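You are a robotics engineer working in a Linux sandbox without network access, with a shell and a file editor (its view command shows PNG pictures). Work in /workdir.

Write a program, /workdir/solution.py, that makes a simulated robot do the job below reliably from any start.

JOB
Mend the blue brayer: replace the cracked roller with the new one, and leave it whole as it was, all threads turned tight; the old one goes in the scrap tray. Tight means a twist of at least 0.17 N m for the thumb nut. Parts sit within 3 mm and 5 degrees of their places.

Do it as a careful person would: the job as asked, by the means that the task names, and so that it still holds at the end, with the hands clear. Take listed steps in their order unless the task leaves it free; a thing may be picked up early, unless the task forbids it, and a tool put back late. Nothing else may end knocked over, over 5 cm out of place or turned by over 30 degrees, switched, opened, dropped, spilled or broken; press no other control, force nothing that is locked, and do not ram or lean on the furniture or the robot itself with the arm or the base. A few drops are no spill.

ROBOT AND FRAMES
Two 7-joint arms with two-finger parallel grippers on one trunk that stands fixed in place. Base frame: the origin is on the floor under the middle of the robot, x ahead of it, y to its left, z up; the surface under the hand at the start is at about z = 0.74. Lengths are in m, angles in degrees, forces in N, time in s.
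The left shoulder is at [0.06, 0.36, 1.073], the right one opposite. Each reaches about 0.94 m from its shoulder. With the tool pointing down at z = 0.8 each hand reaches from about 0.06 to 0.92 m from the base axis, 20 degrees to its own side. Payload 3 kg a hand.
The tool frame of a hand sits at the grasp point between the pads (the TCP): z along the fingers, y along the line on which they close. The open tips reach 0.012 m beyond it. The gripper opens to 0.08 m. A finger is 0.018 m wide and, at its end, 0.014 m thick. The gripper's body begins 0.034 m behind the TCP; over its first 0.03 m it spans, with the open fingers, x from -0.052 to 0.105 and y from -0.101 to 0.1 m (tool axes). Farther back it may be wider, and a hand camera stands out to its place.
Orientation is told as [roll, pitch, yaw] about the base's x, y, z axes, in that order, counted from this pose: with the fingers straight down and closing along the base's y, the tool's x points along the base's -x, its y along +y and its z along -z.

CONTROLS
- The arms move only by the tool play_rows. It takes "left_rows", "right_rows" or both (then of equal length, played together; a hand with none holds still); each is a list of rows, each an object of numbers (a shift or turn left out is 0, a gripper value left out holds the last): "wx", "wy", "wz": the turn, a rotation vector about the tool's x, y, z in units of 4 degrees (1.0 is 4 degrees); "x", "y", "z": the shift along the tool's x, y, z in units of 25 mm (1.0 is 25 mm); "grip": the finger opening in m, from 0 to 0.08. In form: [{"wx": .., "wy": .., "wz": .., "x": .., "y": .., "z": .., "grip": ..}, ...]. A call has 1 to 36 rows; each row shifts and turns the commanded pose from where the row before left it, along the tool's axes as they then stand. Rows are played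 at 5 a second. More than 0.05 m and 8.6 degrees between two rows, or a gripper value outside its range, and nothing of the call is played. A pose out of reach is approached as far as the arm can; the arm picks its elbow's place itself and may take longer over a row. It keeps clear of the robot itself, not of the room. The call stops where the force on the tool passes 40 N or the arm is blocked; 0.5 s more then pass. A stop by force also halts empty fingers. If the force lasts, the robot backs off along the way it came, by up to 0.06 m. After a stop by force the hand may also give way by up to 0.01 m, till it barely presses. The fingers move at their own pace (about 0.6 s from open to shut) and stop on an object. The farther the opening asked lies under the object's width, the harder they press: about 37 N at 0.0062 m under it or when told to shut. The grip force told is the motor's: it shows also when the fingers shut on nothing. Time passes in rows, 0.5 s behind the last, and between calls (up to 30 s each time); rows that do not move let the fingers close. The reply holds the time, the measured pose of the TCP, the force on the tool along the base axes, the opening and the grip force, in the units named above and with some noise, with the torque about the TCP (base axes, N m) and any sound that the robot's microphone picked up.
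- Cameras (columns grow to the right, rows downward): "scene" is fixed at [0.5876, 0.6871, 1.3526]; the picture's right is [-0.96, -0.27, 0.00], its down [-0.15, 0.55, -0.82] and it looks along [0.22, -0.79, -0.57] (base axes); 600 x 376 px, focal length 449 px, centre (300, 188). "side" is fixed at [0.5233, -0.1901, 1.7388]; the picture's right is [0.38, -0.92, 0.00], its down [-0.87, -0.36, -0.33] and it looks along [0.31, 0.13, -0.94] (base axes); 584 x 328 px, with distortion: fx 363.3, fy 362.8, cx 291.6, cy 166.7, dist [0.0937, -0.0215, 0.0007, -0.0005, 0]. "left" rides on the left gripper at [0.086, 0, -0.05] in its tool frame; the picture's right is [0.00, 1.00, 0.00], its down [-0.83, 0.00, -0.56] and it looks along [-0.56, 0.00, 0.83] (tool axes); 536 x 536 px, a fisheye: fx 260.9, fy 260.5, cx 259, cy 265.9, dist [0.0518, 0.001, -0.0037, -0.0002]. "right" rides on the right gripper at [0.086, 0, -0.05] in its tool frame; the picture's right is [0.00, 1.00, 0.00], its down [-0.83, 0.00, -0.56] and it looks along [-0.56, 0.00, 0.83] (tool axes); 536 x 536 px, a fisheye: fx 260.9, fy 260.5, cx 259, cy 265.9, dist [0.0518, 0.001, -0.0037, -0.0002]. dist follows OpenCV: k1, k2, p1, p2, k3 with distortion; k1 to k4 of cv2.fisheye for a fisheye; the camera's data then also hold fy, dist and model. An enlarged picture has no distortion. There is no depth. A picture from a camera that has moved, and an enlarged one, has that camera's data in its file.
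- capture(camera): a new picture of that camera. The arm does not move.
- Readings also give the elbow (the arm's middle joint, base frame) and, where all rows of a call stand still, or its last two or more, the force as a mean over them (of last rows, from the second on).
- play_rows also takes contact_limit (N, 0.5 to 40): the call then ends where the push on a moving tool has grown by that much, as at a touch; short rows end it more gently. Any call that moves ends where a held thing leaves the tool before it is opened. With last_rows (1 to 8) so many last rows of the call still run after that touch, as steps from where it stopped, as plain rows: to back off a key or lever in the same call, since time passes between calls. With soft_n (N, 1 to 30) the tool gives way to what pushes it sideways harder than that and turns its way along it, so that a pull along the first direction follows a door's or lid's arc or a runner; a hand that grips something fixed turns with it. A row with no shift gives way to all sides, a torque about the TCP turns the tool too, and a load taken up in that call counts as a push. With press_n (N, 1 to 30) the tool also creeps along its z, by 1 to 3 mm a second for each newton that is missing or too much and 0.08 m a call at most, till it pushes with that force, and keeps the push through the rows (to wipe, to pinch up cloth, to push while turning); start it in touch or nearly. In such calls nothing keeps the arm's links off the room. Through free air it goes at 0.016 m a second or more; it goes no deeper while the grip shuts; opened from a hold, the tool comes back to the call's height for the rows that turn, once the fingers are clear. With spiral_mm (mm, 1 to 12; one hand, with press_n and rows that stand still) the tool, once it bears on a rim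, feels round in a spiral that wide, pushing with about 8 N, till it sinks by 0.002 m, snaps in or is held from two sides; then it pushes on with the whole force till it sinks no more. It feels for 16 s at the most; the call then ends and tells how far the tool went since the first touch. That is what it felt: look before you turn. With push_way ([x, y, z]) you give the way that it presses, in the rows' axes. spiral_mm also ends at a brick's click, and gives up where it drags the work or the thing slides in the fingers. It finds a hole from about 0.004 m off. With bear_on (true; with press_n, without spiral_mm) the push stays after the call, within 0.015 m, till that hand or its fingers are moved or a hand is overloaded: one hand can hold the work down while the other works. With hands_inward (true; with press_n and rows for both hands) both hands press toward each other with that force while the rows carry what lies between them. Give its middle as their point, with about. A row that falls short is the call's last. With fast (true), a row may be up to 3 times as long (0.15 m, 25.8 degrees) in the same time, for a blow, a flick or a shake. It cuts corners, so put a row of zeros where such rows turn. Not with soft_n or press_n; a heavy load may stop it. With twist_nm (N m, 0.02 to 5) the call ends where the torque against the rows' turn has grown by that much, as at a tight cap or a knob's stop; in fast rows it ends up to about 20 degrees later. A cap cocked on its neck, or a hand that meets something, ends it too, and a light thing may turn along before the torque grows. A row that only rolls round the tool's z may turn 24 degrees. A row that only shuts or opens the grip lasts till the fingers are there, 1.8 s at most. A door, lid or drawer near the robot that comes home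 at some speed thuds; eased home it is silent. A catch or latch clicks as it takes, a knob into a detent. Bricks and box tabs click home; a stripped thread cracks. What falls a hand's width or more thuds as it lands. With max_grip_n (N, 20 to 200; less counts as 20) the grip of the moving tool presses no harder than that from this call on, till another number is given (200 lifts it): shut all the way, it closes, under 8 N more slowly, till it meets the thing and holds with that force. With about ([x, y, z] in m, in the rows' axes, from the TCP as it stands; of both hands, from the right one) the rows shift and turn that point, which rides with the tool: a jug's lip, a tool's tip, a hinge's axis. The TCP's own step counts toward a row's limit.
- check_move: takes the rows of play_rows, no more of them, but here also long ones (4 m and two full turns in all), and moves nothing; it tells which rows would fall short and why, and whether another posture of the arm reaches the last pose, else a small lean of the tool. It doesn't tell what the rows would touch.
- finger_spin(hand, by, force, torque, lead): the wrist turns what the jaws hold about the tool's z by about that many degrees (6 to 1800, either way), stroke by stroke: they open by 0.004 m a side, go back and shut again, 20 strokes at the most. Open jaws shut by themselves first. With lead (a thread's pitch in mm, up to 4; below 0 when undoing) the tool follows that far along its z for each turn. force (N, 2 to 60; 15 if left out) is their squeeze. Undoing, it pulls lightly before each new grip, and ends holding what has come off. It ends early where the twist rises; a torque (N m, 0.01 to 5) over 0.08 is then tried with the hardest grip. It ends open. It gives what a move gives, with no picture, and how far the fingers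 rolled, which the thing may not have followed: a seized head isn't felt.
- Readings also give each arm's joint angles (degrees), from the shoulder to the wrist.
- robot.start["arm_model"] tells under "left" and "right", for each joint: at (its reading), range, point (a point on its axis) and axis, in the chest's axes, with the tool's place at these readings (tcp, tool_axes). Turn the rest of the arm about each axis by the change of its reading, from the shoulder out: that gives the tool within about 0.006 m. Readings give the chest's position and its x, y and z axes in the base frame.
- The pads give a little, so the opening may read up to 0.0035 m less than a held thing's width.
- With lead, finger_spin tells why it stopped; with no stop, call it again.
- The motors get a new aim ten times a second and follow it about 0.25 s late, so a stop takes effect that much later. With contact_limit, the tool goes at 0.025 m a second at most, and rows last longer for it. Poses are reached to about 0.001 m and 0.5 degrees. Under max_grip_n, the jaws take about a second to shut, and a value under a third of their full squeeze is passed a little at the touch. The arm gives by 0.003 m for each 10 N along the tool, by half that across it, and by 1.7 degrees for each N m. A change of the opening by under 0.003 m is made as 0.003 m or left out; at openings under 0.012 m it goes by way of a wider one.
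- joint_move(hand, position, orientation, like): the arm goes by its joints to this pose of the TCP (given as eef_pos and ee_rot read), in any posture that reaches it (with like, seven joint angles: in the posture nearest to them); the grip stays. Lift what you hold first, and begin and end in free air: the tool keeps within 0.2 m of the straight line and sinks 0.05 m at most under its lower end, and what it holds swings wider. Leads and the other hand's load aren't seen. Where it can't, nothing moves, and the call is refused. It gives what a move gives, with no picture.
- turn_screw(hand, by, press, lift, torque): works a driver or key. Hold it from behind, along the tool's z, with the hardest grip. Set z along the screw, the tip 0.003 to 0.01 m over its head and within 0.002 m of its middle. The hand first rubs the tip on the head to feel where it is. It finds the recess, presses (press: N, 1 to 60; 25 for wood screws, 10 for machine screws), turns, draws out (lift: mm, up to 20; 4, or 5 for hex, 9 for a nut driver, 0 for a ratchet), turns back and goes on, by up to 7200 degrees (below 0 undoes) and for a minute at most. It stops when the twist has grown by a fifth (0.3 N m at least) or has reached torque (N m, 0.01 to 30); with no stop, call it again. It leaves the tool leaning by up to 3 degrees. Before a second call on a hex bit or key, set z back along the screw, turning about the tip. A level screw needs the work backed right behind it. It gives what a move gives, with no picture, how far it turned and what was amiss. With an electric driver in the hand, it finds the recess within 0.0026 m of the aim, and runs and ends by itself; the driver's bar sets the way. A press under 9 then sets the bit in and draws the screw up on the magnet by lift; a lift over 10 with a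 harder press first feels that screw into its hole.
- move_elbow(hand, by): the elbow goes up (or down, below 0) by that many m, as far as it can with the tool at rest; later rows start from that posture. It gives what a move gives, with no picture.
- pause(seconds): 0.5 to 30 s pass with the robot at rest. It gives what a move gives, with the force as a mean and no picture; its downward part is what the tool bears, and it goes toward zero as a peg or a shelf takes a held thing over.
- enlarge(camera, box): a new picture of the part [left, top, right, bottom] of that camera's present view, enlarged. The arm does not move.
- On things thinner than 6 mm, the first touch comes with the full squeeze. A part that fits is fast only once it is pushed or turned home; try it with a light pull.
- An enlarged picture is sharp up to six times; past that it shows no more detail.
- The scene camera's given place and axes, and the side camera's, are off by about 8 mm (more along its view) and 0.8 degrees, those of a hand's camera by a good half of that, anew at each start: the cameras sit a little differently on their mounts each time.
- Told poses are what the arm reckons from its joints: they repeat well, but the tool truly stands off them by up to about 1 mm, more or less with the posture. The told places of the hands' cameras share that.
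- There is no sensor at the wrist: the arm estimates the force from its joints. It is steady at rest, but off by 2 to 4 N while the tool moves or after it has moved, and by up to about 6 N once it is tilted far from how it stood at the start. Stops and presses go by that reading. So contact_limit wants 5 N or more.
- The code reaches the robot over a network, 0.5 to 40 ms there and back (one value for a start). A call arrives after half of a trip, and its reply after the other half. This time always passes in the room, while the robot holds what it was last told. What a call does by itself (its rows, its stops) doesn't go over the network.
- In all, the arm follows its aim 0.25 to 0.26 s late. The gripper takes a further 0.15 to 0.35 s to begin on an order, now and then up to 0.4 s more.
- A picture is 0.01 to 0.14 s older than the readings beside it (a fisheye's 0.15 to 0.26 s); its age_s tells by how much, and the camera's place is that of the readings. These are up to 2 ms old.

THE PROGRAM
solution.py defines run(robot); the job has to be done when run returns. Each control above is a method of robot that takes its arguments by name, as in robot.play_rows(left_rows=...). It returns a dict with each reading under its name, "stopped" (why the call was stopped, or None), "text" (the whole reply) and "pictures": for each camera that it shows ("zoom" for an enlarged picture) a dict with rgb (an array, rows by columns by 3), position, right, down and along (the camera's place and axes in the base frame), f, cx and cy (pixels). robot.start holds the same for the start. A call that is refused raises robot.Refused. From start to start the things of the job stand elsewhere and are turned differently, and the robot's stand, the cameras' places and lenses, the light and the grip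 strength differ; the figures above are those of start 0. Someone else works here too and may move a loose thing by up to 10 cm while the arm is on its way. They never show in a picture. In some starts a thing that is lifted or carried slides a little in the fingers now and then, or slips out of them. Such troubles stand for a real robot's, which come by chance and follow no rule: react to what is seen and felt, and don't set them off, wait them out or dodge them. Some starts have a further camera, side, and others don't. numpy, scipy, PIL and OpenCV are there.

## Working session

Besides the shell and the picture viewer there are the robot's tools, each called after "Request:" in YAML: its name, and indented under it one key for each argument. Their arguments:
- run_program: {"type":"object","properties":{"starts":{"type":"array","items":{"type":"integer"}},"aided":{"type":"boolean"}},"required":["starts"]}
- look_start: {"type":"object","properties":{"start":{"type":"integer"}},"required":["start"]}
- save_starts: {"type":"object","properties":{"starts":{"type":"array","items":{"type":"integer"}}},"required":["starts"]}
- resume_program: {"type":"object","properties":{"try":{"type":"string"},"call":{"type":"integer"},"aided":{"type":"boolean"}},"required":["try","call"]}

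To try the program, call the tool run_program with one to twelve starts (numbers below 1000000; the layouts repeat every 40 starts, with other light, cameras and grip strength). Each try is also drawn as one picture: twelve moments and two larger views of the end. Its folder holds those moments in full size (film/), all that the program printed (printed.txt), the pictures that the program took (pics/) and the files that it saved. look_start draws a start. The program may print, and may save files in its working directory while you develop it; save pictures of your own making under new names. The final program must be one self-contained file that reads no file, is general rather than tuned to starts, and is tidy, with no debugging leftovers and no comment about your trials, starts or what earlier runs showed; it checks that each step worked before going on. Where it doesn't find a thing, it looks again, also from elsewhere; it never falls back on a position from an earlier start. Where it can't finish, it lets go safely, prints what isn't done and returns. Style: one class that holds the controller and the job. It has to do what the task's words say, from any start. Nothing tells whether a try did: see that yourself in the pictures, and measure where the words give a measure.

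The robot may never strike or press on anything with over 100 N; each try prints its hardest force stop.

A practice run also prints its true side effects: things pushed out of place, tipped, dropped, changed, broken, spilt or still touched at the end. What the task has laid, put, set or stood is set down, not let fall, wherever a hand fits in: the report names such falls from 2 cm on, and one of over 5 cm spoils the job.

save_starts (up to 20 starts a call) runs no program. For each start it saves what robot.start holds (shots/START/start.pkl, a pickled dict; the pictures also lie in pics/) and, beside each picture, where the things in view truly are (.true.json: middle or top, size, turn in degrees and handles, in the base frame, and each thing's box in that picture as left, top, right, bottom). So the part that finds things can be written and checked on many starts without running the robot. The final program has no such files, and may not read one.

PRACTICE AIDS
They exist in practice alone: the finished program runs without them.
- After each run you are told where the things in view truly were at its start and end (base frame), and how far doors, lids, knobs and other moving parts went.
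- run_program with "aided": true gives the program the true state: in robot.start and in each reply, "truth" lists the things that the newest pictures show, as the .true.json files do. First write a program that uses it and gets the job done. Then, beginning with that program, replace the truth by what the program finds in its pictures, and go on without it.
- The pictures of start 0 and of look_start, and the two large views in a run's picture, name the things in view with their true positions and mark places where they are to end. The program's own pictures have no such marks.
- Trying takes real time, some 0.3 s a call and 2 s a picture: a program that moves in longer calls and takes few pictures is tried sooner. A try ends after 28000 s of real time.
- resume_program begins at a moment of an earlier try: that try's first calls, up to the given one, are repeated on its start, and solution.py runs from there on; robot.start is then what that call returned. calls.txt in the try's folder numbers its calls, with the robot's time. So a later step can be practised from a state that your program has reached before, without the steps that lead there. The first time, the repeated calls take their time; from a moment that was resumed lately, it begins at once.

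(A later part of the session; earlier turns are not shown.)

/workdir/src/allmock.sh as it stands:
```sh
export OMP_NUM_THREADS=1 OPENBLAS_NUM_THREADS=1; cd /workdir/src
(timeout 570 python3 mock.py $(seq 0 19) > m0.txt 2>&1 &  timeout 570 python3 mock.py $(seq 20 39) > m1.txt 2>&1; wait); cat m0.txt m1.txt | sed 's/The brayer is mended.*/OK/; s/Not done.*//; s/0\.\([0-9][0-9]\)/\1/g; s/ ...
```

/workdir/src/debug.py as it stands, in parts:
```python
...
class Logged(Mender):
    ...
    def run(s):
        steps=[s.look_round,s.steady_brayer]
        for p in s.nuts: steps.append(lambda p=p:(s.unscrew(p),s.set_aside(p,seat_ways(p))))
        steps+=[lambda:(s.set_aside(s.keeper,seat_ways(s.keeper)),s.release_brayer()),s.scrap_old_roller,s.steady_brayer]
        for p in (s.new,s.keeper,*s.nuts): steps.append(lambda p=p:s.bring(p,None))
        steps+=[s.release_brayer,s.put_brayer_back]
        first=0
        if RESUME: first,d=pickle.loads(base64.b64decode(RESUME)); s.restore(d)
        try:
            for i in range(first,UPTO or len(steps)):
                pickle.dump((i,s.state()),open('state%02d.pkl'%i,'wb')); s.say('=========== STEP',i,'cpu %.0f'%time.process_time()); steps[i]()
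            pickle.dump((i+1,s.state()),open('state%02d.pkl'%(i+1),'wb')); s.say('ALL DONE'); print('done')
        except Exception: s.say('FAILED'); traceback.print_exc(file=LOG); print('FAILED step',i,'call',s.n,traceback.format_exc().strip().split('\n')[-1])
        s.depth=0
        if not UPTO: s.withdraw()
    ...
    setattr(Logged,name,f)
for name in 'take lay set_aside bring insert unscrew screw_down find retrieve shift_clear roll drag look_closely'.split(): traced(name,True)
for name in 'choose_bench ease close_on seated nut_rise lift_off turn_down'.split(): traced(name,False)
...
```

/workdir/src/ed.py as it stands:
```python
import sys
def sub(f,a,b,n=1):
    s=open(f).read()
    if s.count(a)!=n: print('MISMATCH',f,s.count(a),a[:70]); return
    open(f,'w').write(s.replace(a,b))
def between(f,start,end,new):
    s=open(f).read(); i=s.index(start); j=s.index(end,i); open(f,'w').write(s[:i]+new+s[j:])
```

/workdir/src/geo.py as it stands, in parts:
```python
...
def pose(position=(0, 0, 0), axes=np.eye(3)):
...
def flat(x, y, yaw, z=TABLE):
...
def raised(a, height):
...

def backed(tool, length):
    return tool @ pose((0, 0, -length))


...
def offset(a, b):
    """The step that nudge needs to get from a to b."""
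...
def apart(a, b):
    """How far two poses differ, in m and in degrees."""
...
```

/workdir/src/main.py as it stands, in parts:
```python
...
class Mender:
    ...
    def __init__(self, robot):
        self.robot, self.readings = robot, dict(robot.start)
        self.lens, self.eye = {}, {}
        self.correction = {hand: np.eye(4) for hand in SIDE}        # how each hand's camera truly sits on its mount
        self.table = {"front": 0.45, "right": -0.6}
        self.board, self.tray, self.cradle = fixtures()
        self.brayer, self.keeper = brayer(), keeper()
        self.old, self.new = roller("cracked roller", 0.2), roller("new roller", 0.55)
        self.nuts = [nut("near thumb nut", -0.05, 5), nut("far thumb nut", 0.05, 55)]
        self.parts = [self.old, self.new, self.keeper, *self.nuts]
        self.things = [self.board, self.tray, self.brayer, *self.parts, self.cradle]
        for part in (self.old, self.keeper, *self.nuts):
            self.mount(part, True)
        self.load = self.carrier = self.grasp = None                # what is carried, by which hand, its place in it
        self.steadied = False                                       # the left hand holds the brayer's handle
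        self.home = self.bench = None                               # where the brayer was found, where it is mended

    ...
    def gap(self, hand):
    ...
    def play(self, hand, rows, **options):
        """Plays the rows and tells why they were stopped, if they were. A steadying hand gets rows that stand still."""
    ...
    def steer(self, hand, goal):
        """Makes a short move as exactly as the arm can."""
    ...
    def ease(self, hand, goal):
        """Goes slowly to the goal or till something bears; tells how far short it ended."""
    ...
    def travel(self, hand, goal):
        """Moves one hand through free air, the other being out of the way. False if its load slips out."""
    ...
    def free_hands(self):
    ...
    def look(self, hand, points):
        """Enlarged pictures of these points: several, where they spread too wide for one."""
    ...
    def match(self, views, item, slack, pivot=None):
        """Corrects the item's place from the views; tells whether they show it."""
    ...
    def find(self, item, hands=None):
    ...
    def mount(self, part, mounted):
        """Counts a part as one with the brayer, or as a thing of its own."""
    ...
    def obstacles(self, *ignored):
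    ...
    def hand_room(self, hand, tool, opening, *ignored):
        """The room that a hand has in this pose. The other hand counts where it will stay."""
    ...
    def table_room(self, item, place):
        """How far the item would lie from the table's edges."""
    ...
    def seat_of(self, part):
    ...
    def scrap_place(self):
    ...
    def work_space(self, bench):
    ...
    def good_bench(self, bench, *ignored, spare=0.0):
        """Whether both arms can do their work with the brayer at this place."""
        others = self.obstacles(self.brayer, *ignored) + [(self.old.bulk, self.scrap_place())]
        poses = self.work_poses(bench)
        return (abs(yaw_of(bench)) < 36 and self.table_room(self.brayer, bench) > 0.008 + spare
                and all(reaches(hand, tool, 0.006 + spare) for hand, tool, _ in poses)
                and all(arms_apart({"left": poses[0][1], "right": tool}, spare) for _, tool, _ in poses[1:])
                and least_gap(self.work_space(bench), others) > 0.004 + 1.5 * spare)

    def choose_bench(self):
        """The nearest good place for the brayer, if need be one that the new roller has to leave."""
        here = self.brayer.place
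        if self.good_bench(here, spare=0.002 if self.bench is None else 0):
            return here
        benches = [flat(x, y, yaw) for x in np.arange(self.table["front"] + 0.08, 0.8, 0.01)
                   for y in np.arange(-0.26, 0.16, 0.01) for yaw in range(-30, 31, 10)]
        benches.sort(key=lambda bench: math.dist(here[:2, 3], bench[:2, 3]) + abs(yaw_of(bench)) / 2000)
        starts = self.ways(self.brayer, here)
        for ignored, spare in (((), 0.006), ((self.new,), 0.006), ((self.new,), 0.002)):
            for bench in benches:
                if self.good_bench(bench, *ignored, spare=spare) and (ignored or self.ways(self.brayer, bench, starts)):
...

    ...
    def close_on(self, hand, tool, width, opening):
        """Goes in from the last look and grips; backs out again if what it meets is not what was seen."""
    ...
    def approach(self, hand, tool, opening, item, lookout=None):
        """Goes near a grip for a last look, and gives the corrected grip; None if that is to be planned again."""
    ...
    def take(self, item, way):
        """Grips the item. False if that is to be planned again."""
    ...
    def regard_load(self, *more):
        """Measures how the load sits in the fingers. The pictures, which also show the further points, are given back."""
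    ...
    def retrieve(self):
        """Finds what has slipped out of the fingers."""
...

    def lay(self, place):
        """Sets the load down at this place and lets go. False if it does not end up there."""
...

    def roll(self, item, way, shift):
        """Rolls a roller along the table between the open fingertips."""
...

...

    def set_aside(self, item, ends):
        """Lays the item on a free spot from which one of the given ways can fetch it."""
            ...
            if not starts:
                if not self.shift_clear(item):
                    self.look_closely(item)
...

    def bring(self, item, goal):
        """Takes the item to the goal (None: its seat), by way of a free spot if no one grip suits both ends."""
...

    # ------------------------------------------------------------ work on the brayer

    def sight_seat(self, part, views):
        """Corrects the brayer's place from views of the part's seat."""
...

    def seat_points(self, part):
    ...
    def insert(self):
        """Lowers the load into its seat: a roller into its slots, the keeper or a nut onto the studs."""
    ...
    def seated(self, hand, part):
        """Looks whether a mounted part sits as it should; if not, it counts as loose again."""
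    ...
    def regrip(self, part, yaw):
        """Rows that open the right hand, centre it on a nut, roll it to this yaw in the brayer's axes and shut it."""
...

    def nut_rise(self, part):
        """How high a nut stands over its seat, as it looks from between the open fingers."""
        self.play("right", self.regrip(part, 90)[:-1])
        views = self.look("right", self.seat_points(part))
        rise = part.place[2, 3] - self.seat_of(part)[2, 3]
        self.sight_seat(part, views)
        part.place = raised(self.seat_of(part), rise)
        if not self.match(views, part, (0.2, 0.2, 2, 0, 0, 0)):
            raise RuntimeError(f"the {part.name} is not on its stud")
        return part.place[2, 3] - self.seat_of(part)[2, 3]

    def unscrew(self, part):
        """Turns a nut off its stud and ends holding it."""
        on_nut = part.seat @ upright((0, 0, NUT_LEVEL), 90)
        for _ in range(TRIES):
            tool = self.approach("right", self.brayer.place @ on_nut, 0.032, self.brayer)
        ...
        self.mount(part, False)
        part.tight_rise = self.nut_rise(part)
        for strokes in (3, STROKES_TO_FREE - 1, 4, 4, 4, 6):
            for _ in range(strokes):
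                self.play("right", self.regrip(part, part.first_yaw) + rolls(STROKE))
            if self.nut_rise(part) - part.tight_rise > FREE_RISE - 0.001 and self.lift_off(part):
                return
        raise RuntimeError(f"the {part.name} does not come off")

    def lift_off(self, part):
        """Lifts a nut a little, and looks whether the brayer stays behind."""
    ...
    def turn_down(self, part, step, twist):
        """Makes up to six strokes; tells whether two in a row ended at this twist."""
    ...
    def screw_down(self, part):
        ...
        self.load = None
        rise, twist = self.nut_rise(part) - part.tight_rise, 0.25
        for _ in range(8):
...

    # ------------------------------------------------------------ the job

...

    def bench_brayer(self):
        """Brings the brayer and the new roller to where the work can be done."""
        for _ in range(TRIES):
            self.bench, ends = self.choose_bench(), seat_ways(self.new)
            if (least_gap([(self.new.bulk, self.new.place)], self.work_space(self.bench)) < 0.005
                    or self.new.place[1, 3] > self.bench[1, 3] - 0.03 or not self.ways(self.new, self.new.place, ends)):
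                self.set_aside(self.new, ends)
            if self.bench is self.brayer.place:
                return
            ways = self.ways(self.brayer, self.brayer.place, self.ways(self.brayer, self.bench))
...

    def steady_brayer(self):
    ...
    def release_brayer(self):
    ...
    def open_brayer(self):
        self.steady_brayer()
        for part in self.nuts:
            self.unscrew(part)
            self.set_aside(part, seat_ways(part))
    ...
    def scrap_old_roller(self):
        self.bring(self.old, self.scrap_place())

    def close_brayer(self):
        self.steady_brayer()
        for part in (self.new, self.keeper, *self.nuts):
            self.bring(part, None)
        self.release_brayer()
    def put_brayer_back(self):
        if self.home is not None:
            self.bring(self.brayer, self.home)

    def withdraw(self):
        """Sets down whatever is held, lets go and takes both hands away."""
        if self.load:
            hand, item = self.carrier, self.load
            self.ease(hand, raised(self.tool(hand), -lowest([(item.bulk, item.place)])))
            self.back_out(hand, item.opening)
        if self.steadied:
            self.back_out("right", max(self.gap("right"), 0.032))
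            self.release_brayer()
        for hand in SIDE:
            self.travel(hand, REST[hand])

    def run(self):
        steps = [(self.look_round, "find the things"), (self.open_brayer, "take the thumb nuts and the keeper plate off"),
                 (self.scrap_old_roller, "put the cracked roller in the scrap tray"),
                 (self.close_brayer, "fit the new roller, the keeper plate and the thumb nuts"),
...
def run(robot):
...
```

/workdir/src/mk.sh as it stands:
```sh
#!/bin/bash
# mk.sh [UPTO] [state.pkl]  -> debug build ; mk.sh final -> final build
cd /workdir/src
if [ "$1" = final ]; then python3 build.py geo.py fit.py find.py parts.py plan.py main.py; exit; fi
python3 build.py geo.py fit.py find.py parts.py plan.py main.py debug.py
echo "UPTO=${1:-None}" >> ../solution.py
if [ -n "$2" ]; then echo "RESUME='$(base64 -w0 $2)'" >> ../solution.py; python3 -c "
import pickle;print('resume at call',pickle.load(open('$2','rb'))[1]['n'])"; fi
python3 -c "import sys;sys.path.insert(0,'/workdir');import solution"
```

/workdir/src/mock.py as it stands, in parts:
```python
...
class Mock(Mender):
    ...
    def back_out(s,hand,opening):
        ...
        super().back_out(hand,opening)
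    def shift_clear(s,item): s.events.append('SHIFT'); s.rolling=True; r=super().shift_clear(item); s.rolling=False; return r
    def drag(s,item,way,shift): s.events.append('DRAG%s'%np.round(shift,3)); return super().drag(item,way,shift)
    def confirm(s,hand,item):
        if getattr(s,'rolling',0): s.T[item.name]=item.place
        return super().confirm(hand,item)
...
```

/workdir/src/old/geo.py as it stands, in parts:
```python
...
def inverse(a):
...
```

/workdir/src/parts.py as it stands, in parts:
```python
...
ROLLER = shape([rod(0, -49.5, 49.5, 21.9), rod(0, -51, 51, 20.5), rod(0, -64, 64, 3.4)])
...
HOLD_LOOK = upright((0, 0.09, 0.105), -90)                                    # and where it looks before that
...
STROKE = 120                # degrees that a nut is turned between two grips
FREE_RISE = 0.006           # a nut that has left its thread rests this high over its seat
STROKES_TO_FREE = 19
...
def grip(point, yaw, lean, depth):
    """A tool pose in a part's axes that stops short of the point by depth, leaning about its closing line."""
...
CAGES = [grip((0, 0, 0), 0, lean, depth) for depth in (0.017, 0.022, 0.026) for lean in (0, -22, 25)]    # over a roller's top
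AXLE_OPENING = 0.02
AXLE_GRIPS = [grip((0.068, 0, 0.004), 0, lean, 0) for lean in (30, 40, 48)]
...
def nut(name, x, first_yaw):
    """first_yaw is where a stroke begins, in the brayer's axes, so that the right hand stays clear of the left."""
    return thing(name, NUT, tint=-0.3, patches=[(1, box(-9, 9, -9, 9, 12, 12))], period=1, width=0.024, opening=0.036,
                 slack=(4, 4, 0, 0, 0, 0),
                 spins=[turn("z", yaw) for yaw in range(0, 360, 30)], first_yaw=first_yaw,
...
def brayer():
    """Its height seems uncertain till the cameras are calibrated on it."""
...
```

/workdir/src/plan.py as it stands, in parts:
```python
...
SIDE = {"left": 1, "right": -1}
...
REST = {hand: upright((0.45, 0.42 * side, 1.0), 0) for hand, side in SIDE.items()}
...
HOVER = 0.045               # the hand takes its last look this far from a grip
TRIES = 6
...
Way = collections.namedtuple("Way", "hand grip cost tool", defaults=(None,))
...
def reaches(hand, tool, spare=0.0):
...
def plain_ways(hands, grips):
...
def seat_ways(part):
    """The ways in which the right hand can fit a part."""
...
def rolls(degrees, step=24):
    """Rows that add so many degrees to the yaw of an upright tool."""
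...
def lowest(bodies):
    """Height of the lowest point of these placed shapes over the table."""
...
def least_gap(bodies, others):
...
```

View /workdir/start0/pics/000_side.png

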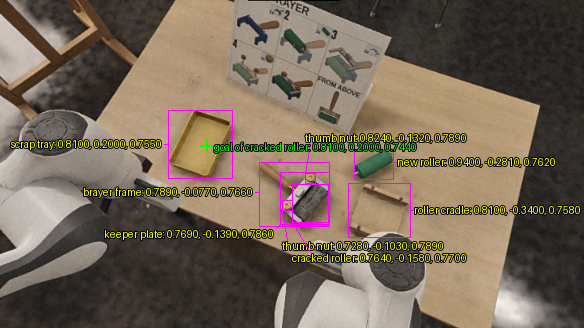

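```bash
cd /workdir/src; python3 - <<'E'
from ed import *
f='main.py'
between(f,'    def roll(self','    def set_aside','''    def shift_room(self, item, way, opening, shift):
        """The least room that an item and the hand on it have while they slide and turn (x, y, yaw) on the table."""
        room = 0.04
        for part in (1, 0.5, 0.75, 0.25):
            motion = sliding(way.tool, part * np.array(shift))
            if room > 0 and reaches(way.hand, motion @ way.tool):
                room = min(room, least_gap([(item.bulk, raised(motion @ item.place, 0.004))], self.obstacles(item)),
                           self.hand_room(way.hand, motion @ way.tool, opening, item),
                           self.table_room(item, motion @ item.place) - 0.01)
            else:
                return 0
        return room

    def best_shift(self, item, ways, opening, shifts):
        """The way and the shift that best bring an item to where it can be gripped."""
        options = []
        for way, shift in itertools.product(ways, shifts):
            room = self.shift_room(item, way, opening, shift)
            after = self.ways(item, sliding(way.tool, shift) @ item.place) if room > 0.002 else []
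            if after:
                cost = after[0].cost + 60 * max(0.008 - room, 0) + 3 * math.hypot(*shift[:2]) + abs(shift[2]) / 300
                options.append(SimpleNamespace(cost=cost, way=way, shift=np.array(shift)))
        return min(options, key=by_cost, default=None)

    def roll_clear(self, item):
        """Rolls a roller between the open fingertips away from what leaves no room to grip it."""
        cages = self.ways(item, item.place, plain_ways(self.free_hands(), CAGES))
        cages.sort(key=lambda way: way.cost + 40 * way.grip[2, 3])
        shifts = [(*(length * item.place[:2, 1]), 0) for length in (0.018, -0.018, 0.024, -0.024, 0.032, -0.032, 0.04, -0.04)]
        plan = self.best_shift(item, cages[:1], item.opening, shifts)
        tool = plan and self.approach(plan.way.hand, plan.way.tool, item.opening, item)
        if tool is not None:
            self.steer(plan.way.hand, backed(tool, HOVER))
            self.ease(plan.way.hand, tool)
            self.ease(plan.way.hand, sliding(tool, plan.shift * (1 + 0.007 / np.linalg.norm(plan.shift))) @ tool)
            self.back_out(plan.way.hand, item.opening)
            item.place = sliding(tool, plan.shift) @ item.place
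            self.confirm(plan.way.hand, item)
        return plan is not None

    def drag_near(self, item):
        """Draws a roller that is too far off for a proper grip along the table by its axle's end."""
        ways = self.ways(item, item.place, plain_ways(self.free_hands(), AXLE_GRIPS), AXLE_OPENING)
        shifts = list(itertools.product(np.arange(-0.08, 0.001, 0.02), np.arange(-0.06, 0.061, 0.02), range(-45, 46, 15)))
        plan = self.best_shift(item, ways[:1], AXLE_OPENING, shifts)
        tool = plan and self.approach(plan.way.hand, plan.way.tool, AXLE_OPENING, item)
        if tool is not None and self.close_on(plan.way.hand, tool, 0.006, AXLE_OPENING):
            self.ease(plan.way.hand, sliding(tool, plan.shift) @ tool)
            item.place = self.tool(plan.way.hand) @ inverse(tool) @ item.place
            self.back_out(plan.way.hand, AXLE_OPENING)
            self.confirm(plan.way.hand, item)
        return plan is not None

''')
sub(f,'if not self.shift_clear(item):','if not (item.part is ROLLER and (self.roll_clear(item) or self.drag_near(item))):')
sub('geo.py','''def backed(''','''def sliding(about, shift):
    """The motion on the table by x and y with a turn by yaw about the place of a pose."""
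    return pose(about[:3, 3]) @ flat(*shift, 0) @ pose(-about[:3, 3])


def backed(''')
sub('debug.py','shift_clear roll drag','roll_clear drag_near')
between('mock.py',"    def shift_clear","    def confirm",'''    def best_shift(s,*a):
        t=time.process_time(); p=super().best_shift(*a)
        if p: s.events.append('SHIFT%s c%.2f cpu%.0f'%(np.round(p.shift,3),p.cost,time.process_time()-t))
        return p
    def roll_clear(s,item): s.rolling=True; r=super().roll_clear(item); s.rolling=False; return r
    def drag_near(s,item):
        s.dragging=True; r=super().drag_near(item); s.dragging=False; return r
''')
sub('mock.py',"if getattr(s,'rolling',0): s.T","if getattr(s,'rolling',0) or getattr(s,'dragging',0): s.T")
E
export OMP_NUM_THREADS=1 OPENBLAS_NUM_THREADS=1; python3 mock.py 0 18 37 | cut -c1-250 & python3 mock.py 13 34 | cut -c1-250; wait
```

```text
== 0 B(0.78,-0.12,-17) N(0.94,-0.28,-37) front 0.62 The brayer is mended and the cracked roller lies in the scrap tray.
    SHIFT[-0.06  0.   45.  ] c1.57 cpu2 r:new(0.73,-0.47,0) r:bra(0.73,-0.12,-9) r:nea(0.69,-0.31,0) r:far(0.69,-0.37,-30) r:kee(0.81,-0.49,59) r:cra(0.67,0.01,89) l:cra(0.81,0.20,2) r:bra(0.78,-0.12,-17) | t 825 calls 342 cpu [0.1, 6.4, 2.8, 0.6, 0.
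== 18 B(0.70,-0.19,6) N(0.88,-0.07,52) front 0.62 The brayer is mended and the cracked roller lies in the scrap tray.
    SHIFT[-0.03  0.03  0.  ] c1.01 cpu0 r:new(0.73,-0.47,0) r:bra(0.70,-0.19,0) r:nea(0.67,-0.39,-30) r:far(0.73,-0.55,-60) r:kee(0.81,-0.49,59) r:cra(0.69,0.05,89) l:cra(0.81,0.20,2) r:bra(0.70,-0.19,6) | t 820 calls 338 cpu [0.1, 5.1, 2.2, 0.6, 0.0
== 37 B(0.69,0.07,-9) N(0.81,-0.14,63) front 0.57 The brayer is mended and the cracked roller lies in the scrap tray.
    SHIFT[ 0.02 -0.01  0.  ] c1.04 cpu0 r:new(0.74,-0.28,0) r:bra(0.66,0.04,9) r:nea(0.62,-0.10,59) r:far(0.70,-0.16,29) r:kee(0.68,-0.34,0) l:cra(0.76,0.35,2) r:bra(0.69,0.07,-9) | t 781 calls 327 cpu [0.1, 4.0, 0.5, 0.5, 0.0] {}
== 13 B(0.72,0.01,-27) N(0.71,-0.30,98) front 0.52 The brayer is mended and the cracked roller lies in the scrap tray.
    SHIFT[0.02 0.   0.  ] c0.64 cpu1 r:new(0.73,-0.42,0) r:bra(0.67,0.01,20) r:nea(0.57,-0.04,0) r:far(0.65,-0.12,59) r:kee(0.57,-0.24,89) r:cra(0.57,0.08,89) l:cra(0.71,0.25,3) r:bra(0.72,0.01,-26) | t 810 calls 340 cpu [0.1, 5.8, 8.9, 0.6, 0.0] {}
== 34 B(0.66,-0.00,10) N(0.64,-0.35,71) front 0.52 The brayer is mended and the cracked roller lies in the scrap tray.
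    SHIFT[-0.02  0.01  0.  ] c0.69 cpu0 r:new(0.63,-0.46,0) l:bra(0.65,0.00,19) r:nea(0.57,-0.10,29) r:far(0.63,-0.14,59) r:kee(0.73,-0.18,0) r:cra(0.57,0.20,89) l:cra(0.71,0.25,2) l:bra(0.66,-0.00,11) | t 791 calls 339 cpu [0.1, 4.7, 11.8, 0.6, 0.0]
```

```bash
cd /workdir/src; python3 - <<'E'
from ed import *
f='main.py'
between(f,'    def lay(self','    def shift_room','''    def held_ways(self, place):
        """The way, if there is one, in which the load can be laid at this place as it is held."""
        return self.ways(self.load, place, [Way(self.carrier, inverse(self.grasp), 0)])

    def lay(self, place):
        """Sets the load down at this place, lets go and looks where it lies. False if it slips out before."""
        hand, item, ways = self.carrier, self.load, self.held_ways(place)
        if not ways:
            return False
        aim = ways[0].tool @ self.grasp
        if not self.travel(hand, raised(ways[0].tool, 0.012)):
            return self.retrieve()
        self.regard_load()
        self.steer(hand, raised(aim, 0.01) @ inverse(self.grasp))
        self.ease(hand, raised(aim, -0.0015) @ inverse(self.grasp))
        self.back_out(hand, item.opening)
        item.place = place
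        self.confirm(hand, item)
        return True

    def scrap(self):
        """Lays the load in the tray, after a last look at that."""
        if not self.travel(self.carrier, raised(self.held_ways(self.scrap_place())[0].tool, HOVER)):
            return self.retrieve()
        return self.confirm(self.carrier, self.tray) and self.lay(self.scrap_place())

''')
between(f,'    def bring(self','    # ------------------------------------------------------------ work on','''    def goal_of(self, item):
        """Where an item is to end; None stands for a part's seat in the brayer."""
        return self.scrap_place() if item is self.old else self.home if item is self.brayer else None

    def delivered(self, item):
        goal = self.goal_of(item)
        if goal is None or self.load or item.mounted:
            return goal is None and item.mounted
        if item is self.old:
            return np.all(np.abs(offset(goal, item.place)[:3]) < (0.07, 0.045, 0.008))
        return np.all(np.array(apart(goal, item.place)) < (0.015, 8))

    def bring(self, item):
        """Takes the item to its goal, by way of a free spot if no one grip suits both ends."""
        for _ in range(2 * TRIES):
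            if self.delivered(item):
                return
            goal = self.goal_of(item)
            if goal is None and not self.steadied:
                self.steady_brayer()
            elif item.mounted:
                self.bench_brayer()
            ends = self.ways(item, goal, plain_ways(SIDE, item.grips) if self.load else None)
            if not ends:
                raise RuntimeError(f"no hand can put the {item.name} where it belongs")
            starts = self.held_ways(goal) if self.load else self.ways(item, item.place, ends)
            if not starts and self.steadied and not self.ways(item, item.place):
                self.release_brayer()
            if not starts:
                self.set_aside(item, ends)
            elif self.load or self.take(item, starts[0]):
                self.insert() if goal is None else self.scrap() if item is self.old else self.lay(goal)
        raise RuntimeError(f"the {item.name} would not go where it belongs")

''')
between(f,'    def nut_rise(self','    def unscrew','''    def nut_rise(self, part):
        """How high a nut stands over its seat, as it looks from between the open fingers; None if it is not there."""
        rise = part.place[2, 3] - self.seat_of(part)[2, 3]
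        for yaw in (90, 60, 120):
            self.play("right", self.regrip(part, yaw)[:-1])
            views = self.look("right", self.seat_points(part))
            self.sight_seat(part, views)
            part.place = raised(self.seat_of(part), rise)
            if self.match(views, part, (0.3, 0.3, 2, 0, 0, 0)):
                return part.place[2, 3] - self.seat_of(part)[2, 3]
        self.back_out("right", 0.032)
        self.find(part)
        return None

''')
sub(f,'''        part.tight_rise = self.nut_rise(part)
        for strokes in (3, STROKES_TO_FREE - 1, 4, 4, 4, 6):
            for _ in range(strokes):
                self.play("right", self.regrip(part, part.first_yaw) + rolls(STROKE))
            if self.nut_rise(part) - part.tight_rise > FREE_RISE - 0.001 and self.lift_off(part):
                return
''','''        for strokes in (0, 3, STROKES_TO_FREE - 1, 4, 4, 4, 6):
            for _ in range(strokes):
                self.play("right", self.regrip(part, part.first_yaw) + rolls(STROKE))
            rise = self.nut_rise(part)
            if rise is None:
                return
            if not strokes:
                part.tight_rise = rise
            elif rise - part.tight_rise > FREE_RISE - 0.001 and self.lift_off(part):
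                return
''')
between(f,'        rise, twist = self.nut_rise(part)','    # ------------------------------------------------------------ the job','''        tight, down, twist = False, False, 0.25
        for _ in range(9):
            rise = self.nut_rise(part)
            if rise is None:
                return
            rise -= part.tight_rise
            if tight and rise < 0.0015:
                self.back_out("right", 0.032)
                self.mount(part, True)
                return
            if down:            # a weak grip slips on the nut before the twist gets higher
                twist = 0.2
            down = rise < 0.0008
            tight = self.turn_down(part, 24 if rise > 0.003 else 8, twist)
        raise RuntimeError(f"the {part.name} does not get tight")

''')
sub(f,'''        self.mount(part, True)
        return self.seated("right", part) or self.find(part)
''','''        self.mount(part, True)
        if not self.seated("right", part):
            self.find(part)
''')
between(f,'    def bench_brayer','            if self.bench is self.brayer.place','''    def bench_brayer(self):
        """Brings the brayer, and the loose parts that go into it, to where the work can be done."""
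        for _ in range(TRIES):
            self.bench = self.choose_bench()
            for part in self.spare_parts():
                if (least_gap([(part.bulk, part.place)], self.work_space(self.bench)) < 0.005
                        or part.place[1, 3] > self.bench[1, 3] - 0.03 or not self.ways(part, part.place, seat_ways(part))):
                    self.set_aside(part, seat_ways(part))
''')
sub(f,'''    def choose_bench(self):
        """The nearest good place for the brayer, if need be one that the new roller has to leave."""''','''    def spare_parts(self):
        return [part for part in self.parts if not part.mounted and part is not self.old]

    def choose_bench(self):
        """The nearest good place for the brayer, if need be one that loose parts have to leave."""''')
sub(f,'((self.new,), 0.006), ((self.new,), 0.002))','(self.spare_parts(), 0.006), (self.spare_parts(), 0.002))')
sub(f,'self.bring(self.old, self.scrap_place())','self.bring(self.old)')
sub(f,'''        self.steady_brayer()
        for part in (self.new, self.keeper, *self.nuts):
            self.bring(part, None)''','''        for part in (self.new, self.keeper, *self.nuts):
            self.bring(part)''')
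sub(f,'self.bring(self.brayer, self.home)','self.bring(self.brayer)')
between(f,'    def withdraw(self','    def run(self','''    def withdraw(self):
        """Sets down whatever is held, lets go and takes both hands away."""
        if self.load:
            hand, item = self.carrier, self.load
            self.ease(hand, raised(self.tool(hand), -lowest([(item.bulk, item.place)])))
            self.back_out(hand, item.opening)
        elif self.steadied:
            self.back_out("right", max(self.gap("right"), 0.032))
        if self.steadied:
            self.steadied = False
            self.back_out("left", 0.05)
        for hand in ("right", "left"):
            self.travel(hand, REST[hand])

''')
sub('parts.py','''period=1, width=0.024, opening=0.036,
                 slack=(4, 4, 0, 0, 0, 0),''','''period=1, width=0.024, opening=0.036,
                 slack=(4, 4, 0, 0, 0, 0), tight_rise=0.0,''')
sub('debug.py','lambda p=p:s.bring(p,None)','lambda p=p:s.bring(p)')
sub('debug.py',"'take lay set_aside","'take lay scrap set_aside")
E
grep -n "return" main.py | sed -n 1,200p | grep -n "retrieve\|screw_down"; bash allmock.sh; grep -vc OK m.txt; grep -v OK m.txt | cut -c1-250; grep -c reach m.txt;  grep reach m.txt | sed 's/B(.*cpu//' | cut -c1-200
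```

```text
53:466:            return self.retrieve()
55:478:            return self.retrieve()
73:606:            return self.retrieve()
74:611:                    return self.retrieve()
75:619:                return self.retrieve()
76:626:            return self.screw_down(part)
0
3
== 20  [0.1, 4.0, 2.0, 0.5, 0.0] {'reach open_brayerleft': array([ 75, -05, 84]), 'reach close_brayerleft': array([ 75, -05, 84])}
== 25  [0.1, 5.0, 2.0, 0.5, 0.0] {'reach open_brayerleft': array([ 72, -08, 84]), 'reach close_brayerleft': array([ 72, -08, 84])}
== 31  [0.1, 2.7, 2.0, 0.6, 0.0] {'reach open_brayerleft': array([ 69, -14, 84]), 'reach close_brayerleft': array([ 69, -14, 84])}
```

```bash
cd /workdir/src; python3 - <<'E'
from ed import *
sub('main.py','''                and all(reaches(hand, tool, 0.006 + spare) for hand, tool, _ in poses)
''','''                and all(reaches(hand, tool, 0.006 + spare) for hand, tool, _ in poses) and reaches("left", bench @ HOLD_LOOK, spare)
''')
E
bash allmock.sh; grep -vc OK m.txt; grep -v OK m.txt | cut -c1-250; grep -c reach m.txt; ./mk.sh
```

```text
0
0
```

Request:
run_program:
  starts: [160,139,157,126,131,138,122,124]
  aided: true

```text
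start 160: the program ran to its end; ended at 988 s after 567 calls; force stops 0; side effects: none; picture: runs/028_start160/film.png
truly, at the start (base frame, m): brayer frame middle [0.789, -0.077, 0.766], turned -17.0 degrees; new roller middle [0.941, -0.281, 0.762], turned -37.0 degrees; keeper plate middle [0.769, -0.139, 0.786], turned -17.0 degrees; thumb nut middle [0.728, -0.102, 0.789], turned -17.0 degrees; thumb nut middle [0.824, -0.132, 0.789], turned -17.0 degrees; cracked roller middle [0.764, -0.157, 0.77], turned -17.0 degrees; scrap top [0.81, 0.2, 0.744], turned -87.0 degrees; scrap tray middle [0.81, 0.2, 0.755], turned -87.0 degrees; roller cradle middle [0.81, -0.34, 0.758], turned 0.0 degrees
truly, at the end (base frame, m): brayer frame middle [0.789, -0.076, 0.766], turned -17.0 degrees; new roller middle [0.765, -0.157, 0.77], turned -18.0 degrees; keeper plate middle [0.77, -0.138, 0.786], turned -18.0 degrees; thumb nut middle [0.729, -0.102, 0.789], turned -32.0 degrees; thumb nut middle [0.824, -0.131, 0.789], turned -25.0 degrees; cracked roller middle [0.81, 0.2, 0.766], turned -177.0 degrees; scrap top [0.81, 0.2, 0.744], turned -87.0 degrees; roller cradle middle [0.81, -0.34, 0.758], turned 0.0 degrees
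done

start 139: the program ran to its end; ended at 940 s after 532 calls; force stops 0; side effects: none; picture: runs/028_start139/film.png
truly, at the start (base frame, m): brayer frame middle [0.668, 0.035, 0.766], turned -34.0 degrees; new roller middle [0.797, -0.243, 0.77], turned -32.0 degrees; keeper plate middle [0.632, -0.019, 0.786], turned -34.0 degrees; thumb nut middle [0.603, 0.028, 0.789], turned -34.0 degrees; thumb nut middle [0.686, -0.028, 0.789], turned -34.0 degrees; cracked roller middle [0.622, -0.035, 0.77], turned -34.0 degrees; scrap top [0.71, 0.3, 0.744], turned -87.0 degrees; scrap tray middle [0.71, 0.3, 0.755], turned -87.0 degrees; roller cradle middle [0.776, -0.277, 0.758], turned -32.0 degrees
truly, at the end (base frame, m): brayer frame middle [0.667, 0.035, 0.766], turned -33.0 degrees; new roller middle [0.622, -0.035, 0.77], turned -33.0 degrees; keeper plate middle [0.632, -0.019, 0.786], turned -34.0 degrees; thumb nut middle [0.603, 0.028, 0.789], turned -48.0 degrees; thumb nut middle [0.686, -0.027, 0.789], turned -34.0 degrees; cracked roller middle [0.71, 0.3, 0.766], turned -177.0 degrees; scrap top [0.71, 0.3, 0.744], turned -87.0 degrees; scrap tray middle [0.71, 0.3, 0.755], turned -87.0 degrees; roller cradle middle [0.776, -0.278, 0.758], turned -32.0 degrees
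done

start 157: the program ran to its end; ended at 575 s after 336 calls; force stops 0; side effects: none; picture: runs/028_start157/film.png
truly, at the start (base frame, m): brayer frame middle [0.699, 0.109, 0.766], turned -10.0 degrees; new roller middle [0.813, -0.145, 0.768], turned 63.0 degrees; keeper plate middle [0.688, 0.045, 0.786], turned -10.0 degrees; thumb nut middle [0.642, 0.076, 0.789], turned -10.0 degrees; thumb nut middle [0.741, 0.059, 0.789], turned -10.0 degrees; cracked roller middle [0.684, 0.026, 0.77], turned -10.0 degrees; scrap top [0.76, 0.35, 0.744], turned -87.0 degrees; scrap tray middle [0.76, 0.35, 0.755], turned -87.0 degrees; roller cradle middle [0.834, -0.165, 0.758], turned -26.0 degrees
truly, at the end (base frame, m): brayer frame middle [0.674, 0.076, 0.766], turned 0.0 degrees; new roller middle [0.672, -0.008, 0.77], turned 0.0 degrees; keeper plate middle [0.673, 0.002, 0.8], turned 0.0 degrees; thumb nut middle [0.623, -0.155, 0.748], turned -66.0 degrees; thumb nut middle [0.683, -0.174, 0.748], turned -105.0 degrees; cracked roller middle [0.761, 0.349, 0.766], turned 3.0 degrees; scrap top [0.761, 0.35, 0.744], turned -87.0 degrees; scrap tray middle [0.761, 0.35, 0.755], turned -87.0 degrees
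FAILED step 8 call 329 RuntimeError: the right hand is held up on its way

start 126: the program ran to its end; ended at 935 s after 531 calls; force stops 0; side effects: none; picture: runs/028_start126/film.png
truly, at the start (base frame, m): brayer frame middle [0.619, -0.106, 0.766], turned 1.0 degrees; new roller middle [0.775, -0.205, 0.762], turned -131.0 degrees; keeper plate middle [0.621, -0.17, 0.786], turned 1.0 degrees; thumb nut middle [0.57, -0.149, 0.789], turned 1.0 degrees; thumb nut middle [0.67, -0.146, 0.789], turned 1.0 degrees; cracked roller middle [0.621, -0.19, 0.77], turned 1.0 degrees; scrap top [0.71, 0.2, 0.744], turned -87.0 degrees; roller cradle middle [0.71, -0.34, 0.758], turned 0.0 degrees; scrap tray middle [0.71, 0.2, 0.755], turned -87.0 degrees
truly, at the end (base frame, m): brayer frame middle [0.619, -0.106, 0.766], turned 1.0 degrees; new roller middle [0.621, -0.19, 0.77], turned -179.0 degrees; keeper plate middle [0.621, -0.17, 0.786], turned 1.0 degrees; thumb nut middle [0.57, -0.149, 0.789], turned -13.0 degrees; thumb nut middle [0.67, -0.147, 0.789], turned -31.0 degrees; cracked roller middle [0.709, 0.2, 0.766], turned 3.0 degrees; scrap top [0.71, 0.2, 0.744], turned -87.0 degrees; roller cradle middle [0.71, -0.34, 0.758], turned 0.0 degrees; scrap tray middle [0.71, 0.2, 0.755], turned -87.0 degrees
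done

start 131: the program ran to its end; ended at 835 s after 484 calls; force stops 0; side effects: none; picture: runs/028_start131/film.png
truly, at the start (base frame, m): brayer frame middle [0.665, -0.076, 0.766], turned 41.0 degrees; new roller middle [0.838, 0.089, 0.762], turned -111.0 degrees; keeper plate middle [0.707, -0.125, 0.786], turned 41.0 degrees; thumb nut middle [0.655, -0.14, 0.789], turned 41.0 degrees; thumb nut middle [0.73, -0.075, 0.789], turned 41.0 degrees; cracked roller middle [0.72, -0.14, 0.77], turned 41.0 degrees; scrap top [0.71, 0.25, 0.744], turned -87.0 degrees; roller cradle middle [0.71, -0.29, 0.758], turned 0.0 degrees; scrap tray middle [0.71, 0.25, 0.755], turned -87.0 degrees
truly, at the end (base frame, m): brayer frame middle [0.698, -0.068, 0.766], turned 0.0 degrees; new roller middle [0.699, -0.152, 0.77], turned 0.0 degrees; keeper plate middle [0.699, -0.132, 0.786], turned 1.0 degrees; thumb nut middle [0.648, -0.11, 0.789], turned -6.0 degrees; thumb nut middle [0.741, -0.297, 0.754], turned -45.0 degrees; cracked roller middle [0.71, 0.249, 0.766], turned -177.0 degrees; scrap top [0.71, 0.25, 0.744], turned -87.0 degrees; roller cradle middle [0.71, -0.29, 0.758], turned 0.0 degrees; scrap tray middle [0.71, 0.25, 0.755], turned -87.0 degrees
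FAILED step 10 call 479 RuntimeError: the far thumb nut is nowhere to be seen

start 138: the program ran to its end; ended at 1002 s after 569 calls; force stops 0; side effects: none; picture: runs/028_start138/film.png
truly, at the start (base frame, m): brayer frame middle [0.699, -0.146, 0.766], turned 6.0 degrees; new roller middle [0.878, -0.074, 0.762], turned 52.0 degrees; keeper plate middle [0.705, -0.21, 0.786], turned 6.0 degrees; thumb nut middle [0.653, -0.192, 0.789], turned 6.0 degrees; thumb nut middle [0.753, -0.183, 0.789], turned 6.0 degrees; cracked roller middle [0.707, -0.229, 0.77], turned 6.0 degrees; scrap top [0.81, 0.2, 0.744], turned -87.0 degrees; scrap tray middle [0.81, 0.2, 0.755], turned -87.0 degrees; roller cradle middle [0.81, -0.34, 0.758], turned 0.0 degrees
truly, at the end (base frame, m): brayer frame middle [0.699, -0.146, 0.766], turned 5.0 degrees; new roller middle [0.707, -0.23, 0.77], turned 5.0 degrees; keeper plate middle [0.705, -0.211, 0.786], turned 5.0 degrees; thumb nut middle [0.653, -0.193, 0.789], turned -34.0 degrees; thumb nut middle [0.753, -0.183, 0.789], turned 24.0 degrees; cracked roller middle [0.81, 0.201, 0.766], turned -177.0 degrees; scrap top [0.81, 0.2, 0.744], turned -87.0 degrees; roller cradle middle [0.81, -0.34, 0.758], turned 0.0 degrees
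done

start 122: the program ran to its end; ended at 614 s after 357 calls; force stops 0; side effects: none; picture: runs/028_start122/film.png
truly, at the start (base frame, m): brayer frame middle [0.635, -0.133, 0.766], turned -5.0 degrees; new roller middle [0.82, -0.097, 0.762], turned 105.0 degrees; keeper plate middle [0.629, -0.198, 0.786], turned -5.0 degrees; thumb nut middle [0.581, -0.171, 0.789], turned -5.0 degrees; thumb nut middle [0.681, -0.179, 0.789], turned -5.0 degrees; cracked roller middle [0.628, -0.217, 0.77], turned -5.0 degrees; scrap top [0.71, 0.15, 0.744], turned -87.0 degrees; scrap tray middle [0.71, 0.15, 0.755], turned -87.0 degrees; roller cradle middle [0.71, -0.39, 0.758], turned 0.0 degrees
truly, at the end (base frame, m): brayer frame middle [0.644, -0.14, 0.766], turned -11.0 degrees; new roller middle [0.629, -0.222, 0.77], turned -11.0 degrees; keeper plate middle [0.63, -0.213, 0.794], turned -8.0 degrees; thumb nut middle [0.735, -0.274, 0.748], turned -102.0 degrees; thumb nut middle [0.595, -0.373, 0.748], turned -88.0 degrees; cracked roller middle [0.71, 0.15, 0.766], turned -177.0 degrees; scrap top [0.71, 0.15, 0.744], turned -87.0 degrees; roller cradle middle [0.71, -0.39, 0.758], turned 0.0 degrees
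FAILED step 8 call 350 RuntimeError: the right hand is held up on its way

start 124: the program ran to its end; ended at 949 s after 535 calls; force stops 0; side effects: none; picture: runs/028_start124/film.png
truly, at the start (base frame, m): brayer frame middle [0.703, -0.113, 0.766], turned 4.0 degrees; new roller middle [0.751, -0.282, 0.762], turned -21.0 degrees; keeper plate middle [0.708, -0.178, 0.786], turned 4.0 degrees; thumb nut middle [0.656, -0.159, 0.789], turned 4.0 degrees; thumb nut middle [0.756, -0.152, 0.789], turned 4.0 degrees; cracked roller middle [0.709, -0.197, 0.77], turned 4.0 degrees; scrap top [0.71, 0.15, 0.744], turned -87.0 degrees; scrap tray middle [0.71, 0.15, 0.755], turned -87.0 degrees; roller cradle middle [0.718, -0.388, 0.758], turned 16.0 degrees
truly, at the end (base frame, m): brayer frame middle [0.703, -0.112, 0.766], turned 4.0 degrees; new roller middle [0.709, -0.196, 0.77], turned 4.0 degrees; keeper plate middle [0.708, -0.177, 0.786], turned 4.0 degrees; thumb nut middle [0.656, -0.157, 0.789], turned 42.0 degrees; thumb nut middle [0.756, -0.151, 0.789], turned -11.0 degrees; cracked roller middle [0.711, 0.15, 0.766], turned -177.0 degrees; scrap top [0.71, 0.15, 0.744], turned -87.0 degrees; roller cradle middle [0.718, -0.388, 0.758], turned 16.0 degrees
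done
```

```bash
cd /workdir/runs; for n in 157 122; do echo "#### $n"; awk '/STEP 8/{p=1} p' 028_start$n/log.txt | grep -v '^  File\|^    [a-zr~^ ]*[~^]\|^    [a-z]' | cut -c1-260 | head -40; done
```

```text
#### 157
 316  539.5 =========== STEP 8 cpu 29
 316  539.5 bring keeper plate
 316  539.5  take keeper plate Way(right,[ 682.9 -359.3  760.5][180.    0.  -90.3])
 321  546.4   match keeper plate 2 True share [0.79] step [-0.5 -0.2 -0.   0.   0.  -0.1] err[-0.7 -0.5 -0. ] yaw -0.4/0.0 tilt 0
 324  548.8    steer miss 3 [ 0.5 -0.2  0.5 -0.1 -0.2 -0.2]
 325  551.8    ease right [ 682.4 -359.5  760.5][180.    0.  -90.4] -> 0.0008 gaps 0.027 0.0359 F [0.0, -0.5, -0.1]
 326  552.7   close_on right [ 682.4 -359.5  760.5][180.    0.  -90.4] -> True gaps 0.027 0.0255 F [-0.1, -0.5, 0.1]
 326  552.7  take -> True
 326  552.7  insert
 327  558.4   ! {} None ['right hand out of reach, approached as far as the arm can: row 22 (row 22: the arm would meet the other arm; short by 0.009 m and 0.0 degrees)'] F [0.7, -0.4, -1.5] [0.9, -0.9, 1.3] T [0.0, 0.01, -0.18]
 328  559.6   ! {} None ['right hand out of reach, approached as far as the arm can: row 3 (row 3: the arm would meet the other arm; short by 0.014 m and 0.0 degrees)'] F [1.0, -0.4, -0.9] [0.6, -0.6, 1.5] T [-0.01, 0.05, -0.17]
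 329  560.7   ! {} None ['right hand out of reach, approached as far as the arm can: row 3 (row 3: the arm would meet the other arm; short by 0.014 m and 0.0 degrees)'] F [1.1, -0.5, -0.9] [0.3, -1.0, 1.7] T [0.0, 0.05, -0.16]
 329  560.7 FAILED
Traceback (most recent call last):
RuntimeError: the right hand is held up on its way
 330  561.9  ! {'contact_limit': 9} None ['right hand out of reach, approached as far as the arm can: row 3 (row 3: the arm would meet the other arm; short by 0.004 m and 0.0 degrees)'] F [1.3, -1.0, -1.6] [0.4, -0.5, 1.6] T [0.02, 0.18, -0.12]
 330  561.9 ease right [672.6   1.7 760.9][-179.9    0.3  -90.6] -> 0.0570 gaps 0.027 0.0255 F [1.3, -1.0, -1.6]
#### 122
 337  577.7 =========== STEP 8 cpu 38
 337  577.7 bring keeper plate
 337  577.7  take keeper plate Way(right,[ 560.6 -353.5  760.5][-180.     0.    -0.4])
 342  586.7   match keeper plate 2 True share [0.71] step [ 0.  -0.1 -0.   0.  -0.  -0. ] err[-0.3 -0.5 -0. ] yaw 89.6/89.0 tilt 0
 346  591.9    ease right [ 560.7 -353.4  760.5][-180.     0.    -0.4] -> 0.0004 gaps 0.0267 0.036 F [-0.1, -0.4, 1.3]
 347  593.0   close_on right [ 560.7 -353.4  760.5][-180.     0.    -0.4] -> True gaps 0.0267 0.0254 F [0.2, -0.3, 1.4]
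 347  593.0  take -> True
 347  593.0  insert
 348  596.5   ! {} None ['right hand out of reach, approached as far as the arm can: row 14 (row 14: the arm would meet the other arm; short by 0.012 m and 7.0 degrees)'] F [-0.4, -0.4, -1.7] [0.1, 0.7, 2.1] T [-0.07, -0.05, 0.03]
 349  599.0   ! {} None ['right hand out of reach, approached as far as the arm can: row 5 (row 5: the arm would meet the other arm; short by 0.007 m and 4.0 degrees)'] F [-0.4, -0.4, -1.0] [0.5, 0.1, 1.0] T [-0.04, 0.06, 0.12]
 350  600.1   ! {} None ['right hand out of reach, approached as far as the arm can: row 3 (row 3: the arm would meet the other arm; short by 0.007 m and 4.0 degrees)'] F [-0.4, -0.4, -1.1] [0.6, 0.4, 1.7] T [-0.05, 0.06, 0.12]
 350  600.1 FAILED
Traceback (most recent call last):
RuntimeError: the right hand is held up on its way
 351  601.2  ! {'contact_limit': 9} None ['right hand out of reach, approached as far as the arm can: row 3 (row 3: the arm would meet the other arm; short by 0.004 m and 0.0 degrees)'] F [0.0, 0.7, 0.6] [0.4, 0.8, 1.5] T [-0.13, -0.03, 0.12]
 351  601.2 ease right [ 632.8 -190.9  760.8][179.7   0.  -97.2] -> 0.0542 gaps 0.0267 0.0254 F [0.0, 0.7, 0.6]
```

```bash
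cd /workdir/runs; awk '/STEP 10/{p=1} p' 028_start131/log.txt | grep -v '^  File\|^    [a-zr~^ ]*[~^]\|^    [a-z]' | cut -c1-200 | head -50; grep -n "far thumb" 028_start131/log.txt | sed -n 1,30p | cut -c1-170 | tail -12
```

```text
 455  788.9 =========== STEP 10 cpu 34
 455  788.9 bring far thumb nut
 455  788.9  take far thumb nut Way(right,[ 734.8 -398.4  761.5][-180.   -0. -180.])
 459  794.9   match far thumb nut 1 True share [0.71] step [ 0.6 -0.2 -0.   0.   0.  -0. ] err[ 0.3  0.4 -0. ] yaw -0.0/-82.0 tilt 0
 463  800.1    ease right [ 735.3 -398.6  761.5][-180.   -0.  180.] -> 0.0010 gaps 0.0254 0.0363 F [0.2, 0.2, 0.8]
 464  801.3   close_on right [ 735.3 -398.6  761.5][-180.   -0.  180.] -> True gaps 0.0254 0.0238 F [0.1, 0.3, 0.8]
 464  801.3  take -> True
 464  801.3  insert
 465  803.9   ! {} stopped in row 11 (right hand): the held thing left the tool; the commanded pose is now the measured one ['stopped in row 11 (right hand): the held thing left the tool; the commande
 465  803.9   retrieve
 467  806.3    find far thumb nut
 470  809.9     spot right far thumb nut False -  cpu 0.4 []
 473  814.0     spot right far thumb nut False -  cpu 0.3 []
 476  818.0     spot right far thumb nut False -  cpu 0.4 []
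 479  822.8     spot right far thumb nut False -  cpu 0.4 []
 479  822.8 FAILED
Traceback (most recent call last):
RuntimeError: the far thumb nut is nowhere to be seen
86: 198  411.0 set_aside far thumb nut [Way(right,)]
88: 201  417.5   match far thumb nut 1 True share [0.71] step [ 1.3  0.1 -0.3 -0.   0.2  0. ] err[0.5 0.3 0.1] yaw 0.1/-82.0 tilt 0
91: 209  424.2   match far thumb nut 1 True share [0.72] step [-0.2  0.6 -0.  -0.   0.   0. ] err[-0.2  0.6 -0. ] yaw 0.0/-82.0 tilt 0
234: 455  788.9 bring far thumb nut
235: 455  788.9  take far thumb nut Way(right,[ 734.8 -398.4  761.5][-180.   -0. -180.])
236: 459  794.9   match far thumb nut 1 True share [0.71] step [ 0.6 -0.2 -0.   0.   0.  -0. ] err[ 0.3  0.4 -0. ] yaw -0.0/-82.0 tilt 0
243: 467  806.3    find far thumb nut
244: 470  809.9     spot right far thumb nut False -  cpu 0.4 []
245: 473  814.0     spot right far thumb nut False -  cpu 0.3 []
246: 476  818.0     spot right far thumb nut False -  cpu 0.4 []
247: 479  822.8     spot right far thumb nut False -  cpu 0.4 []
279:RuntimeError: the far thumb nut is nowhere to be seen
```

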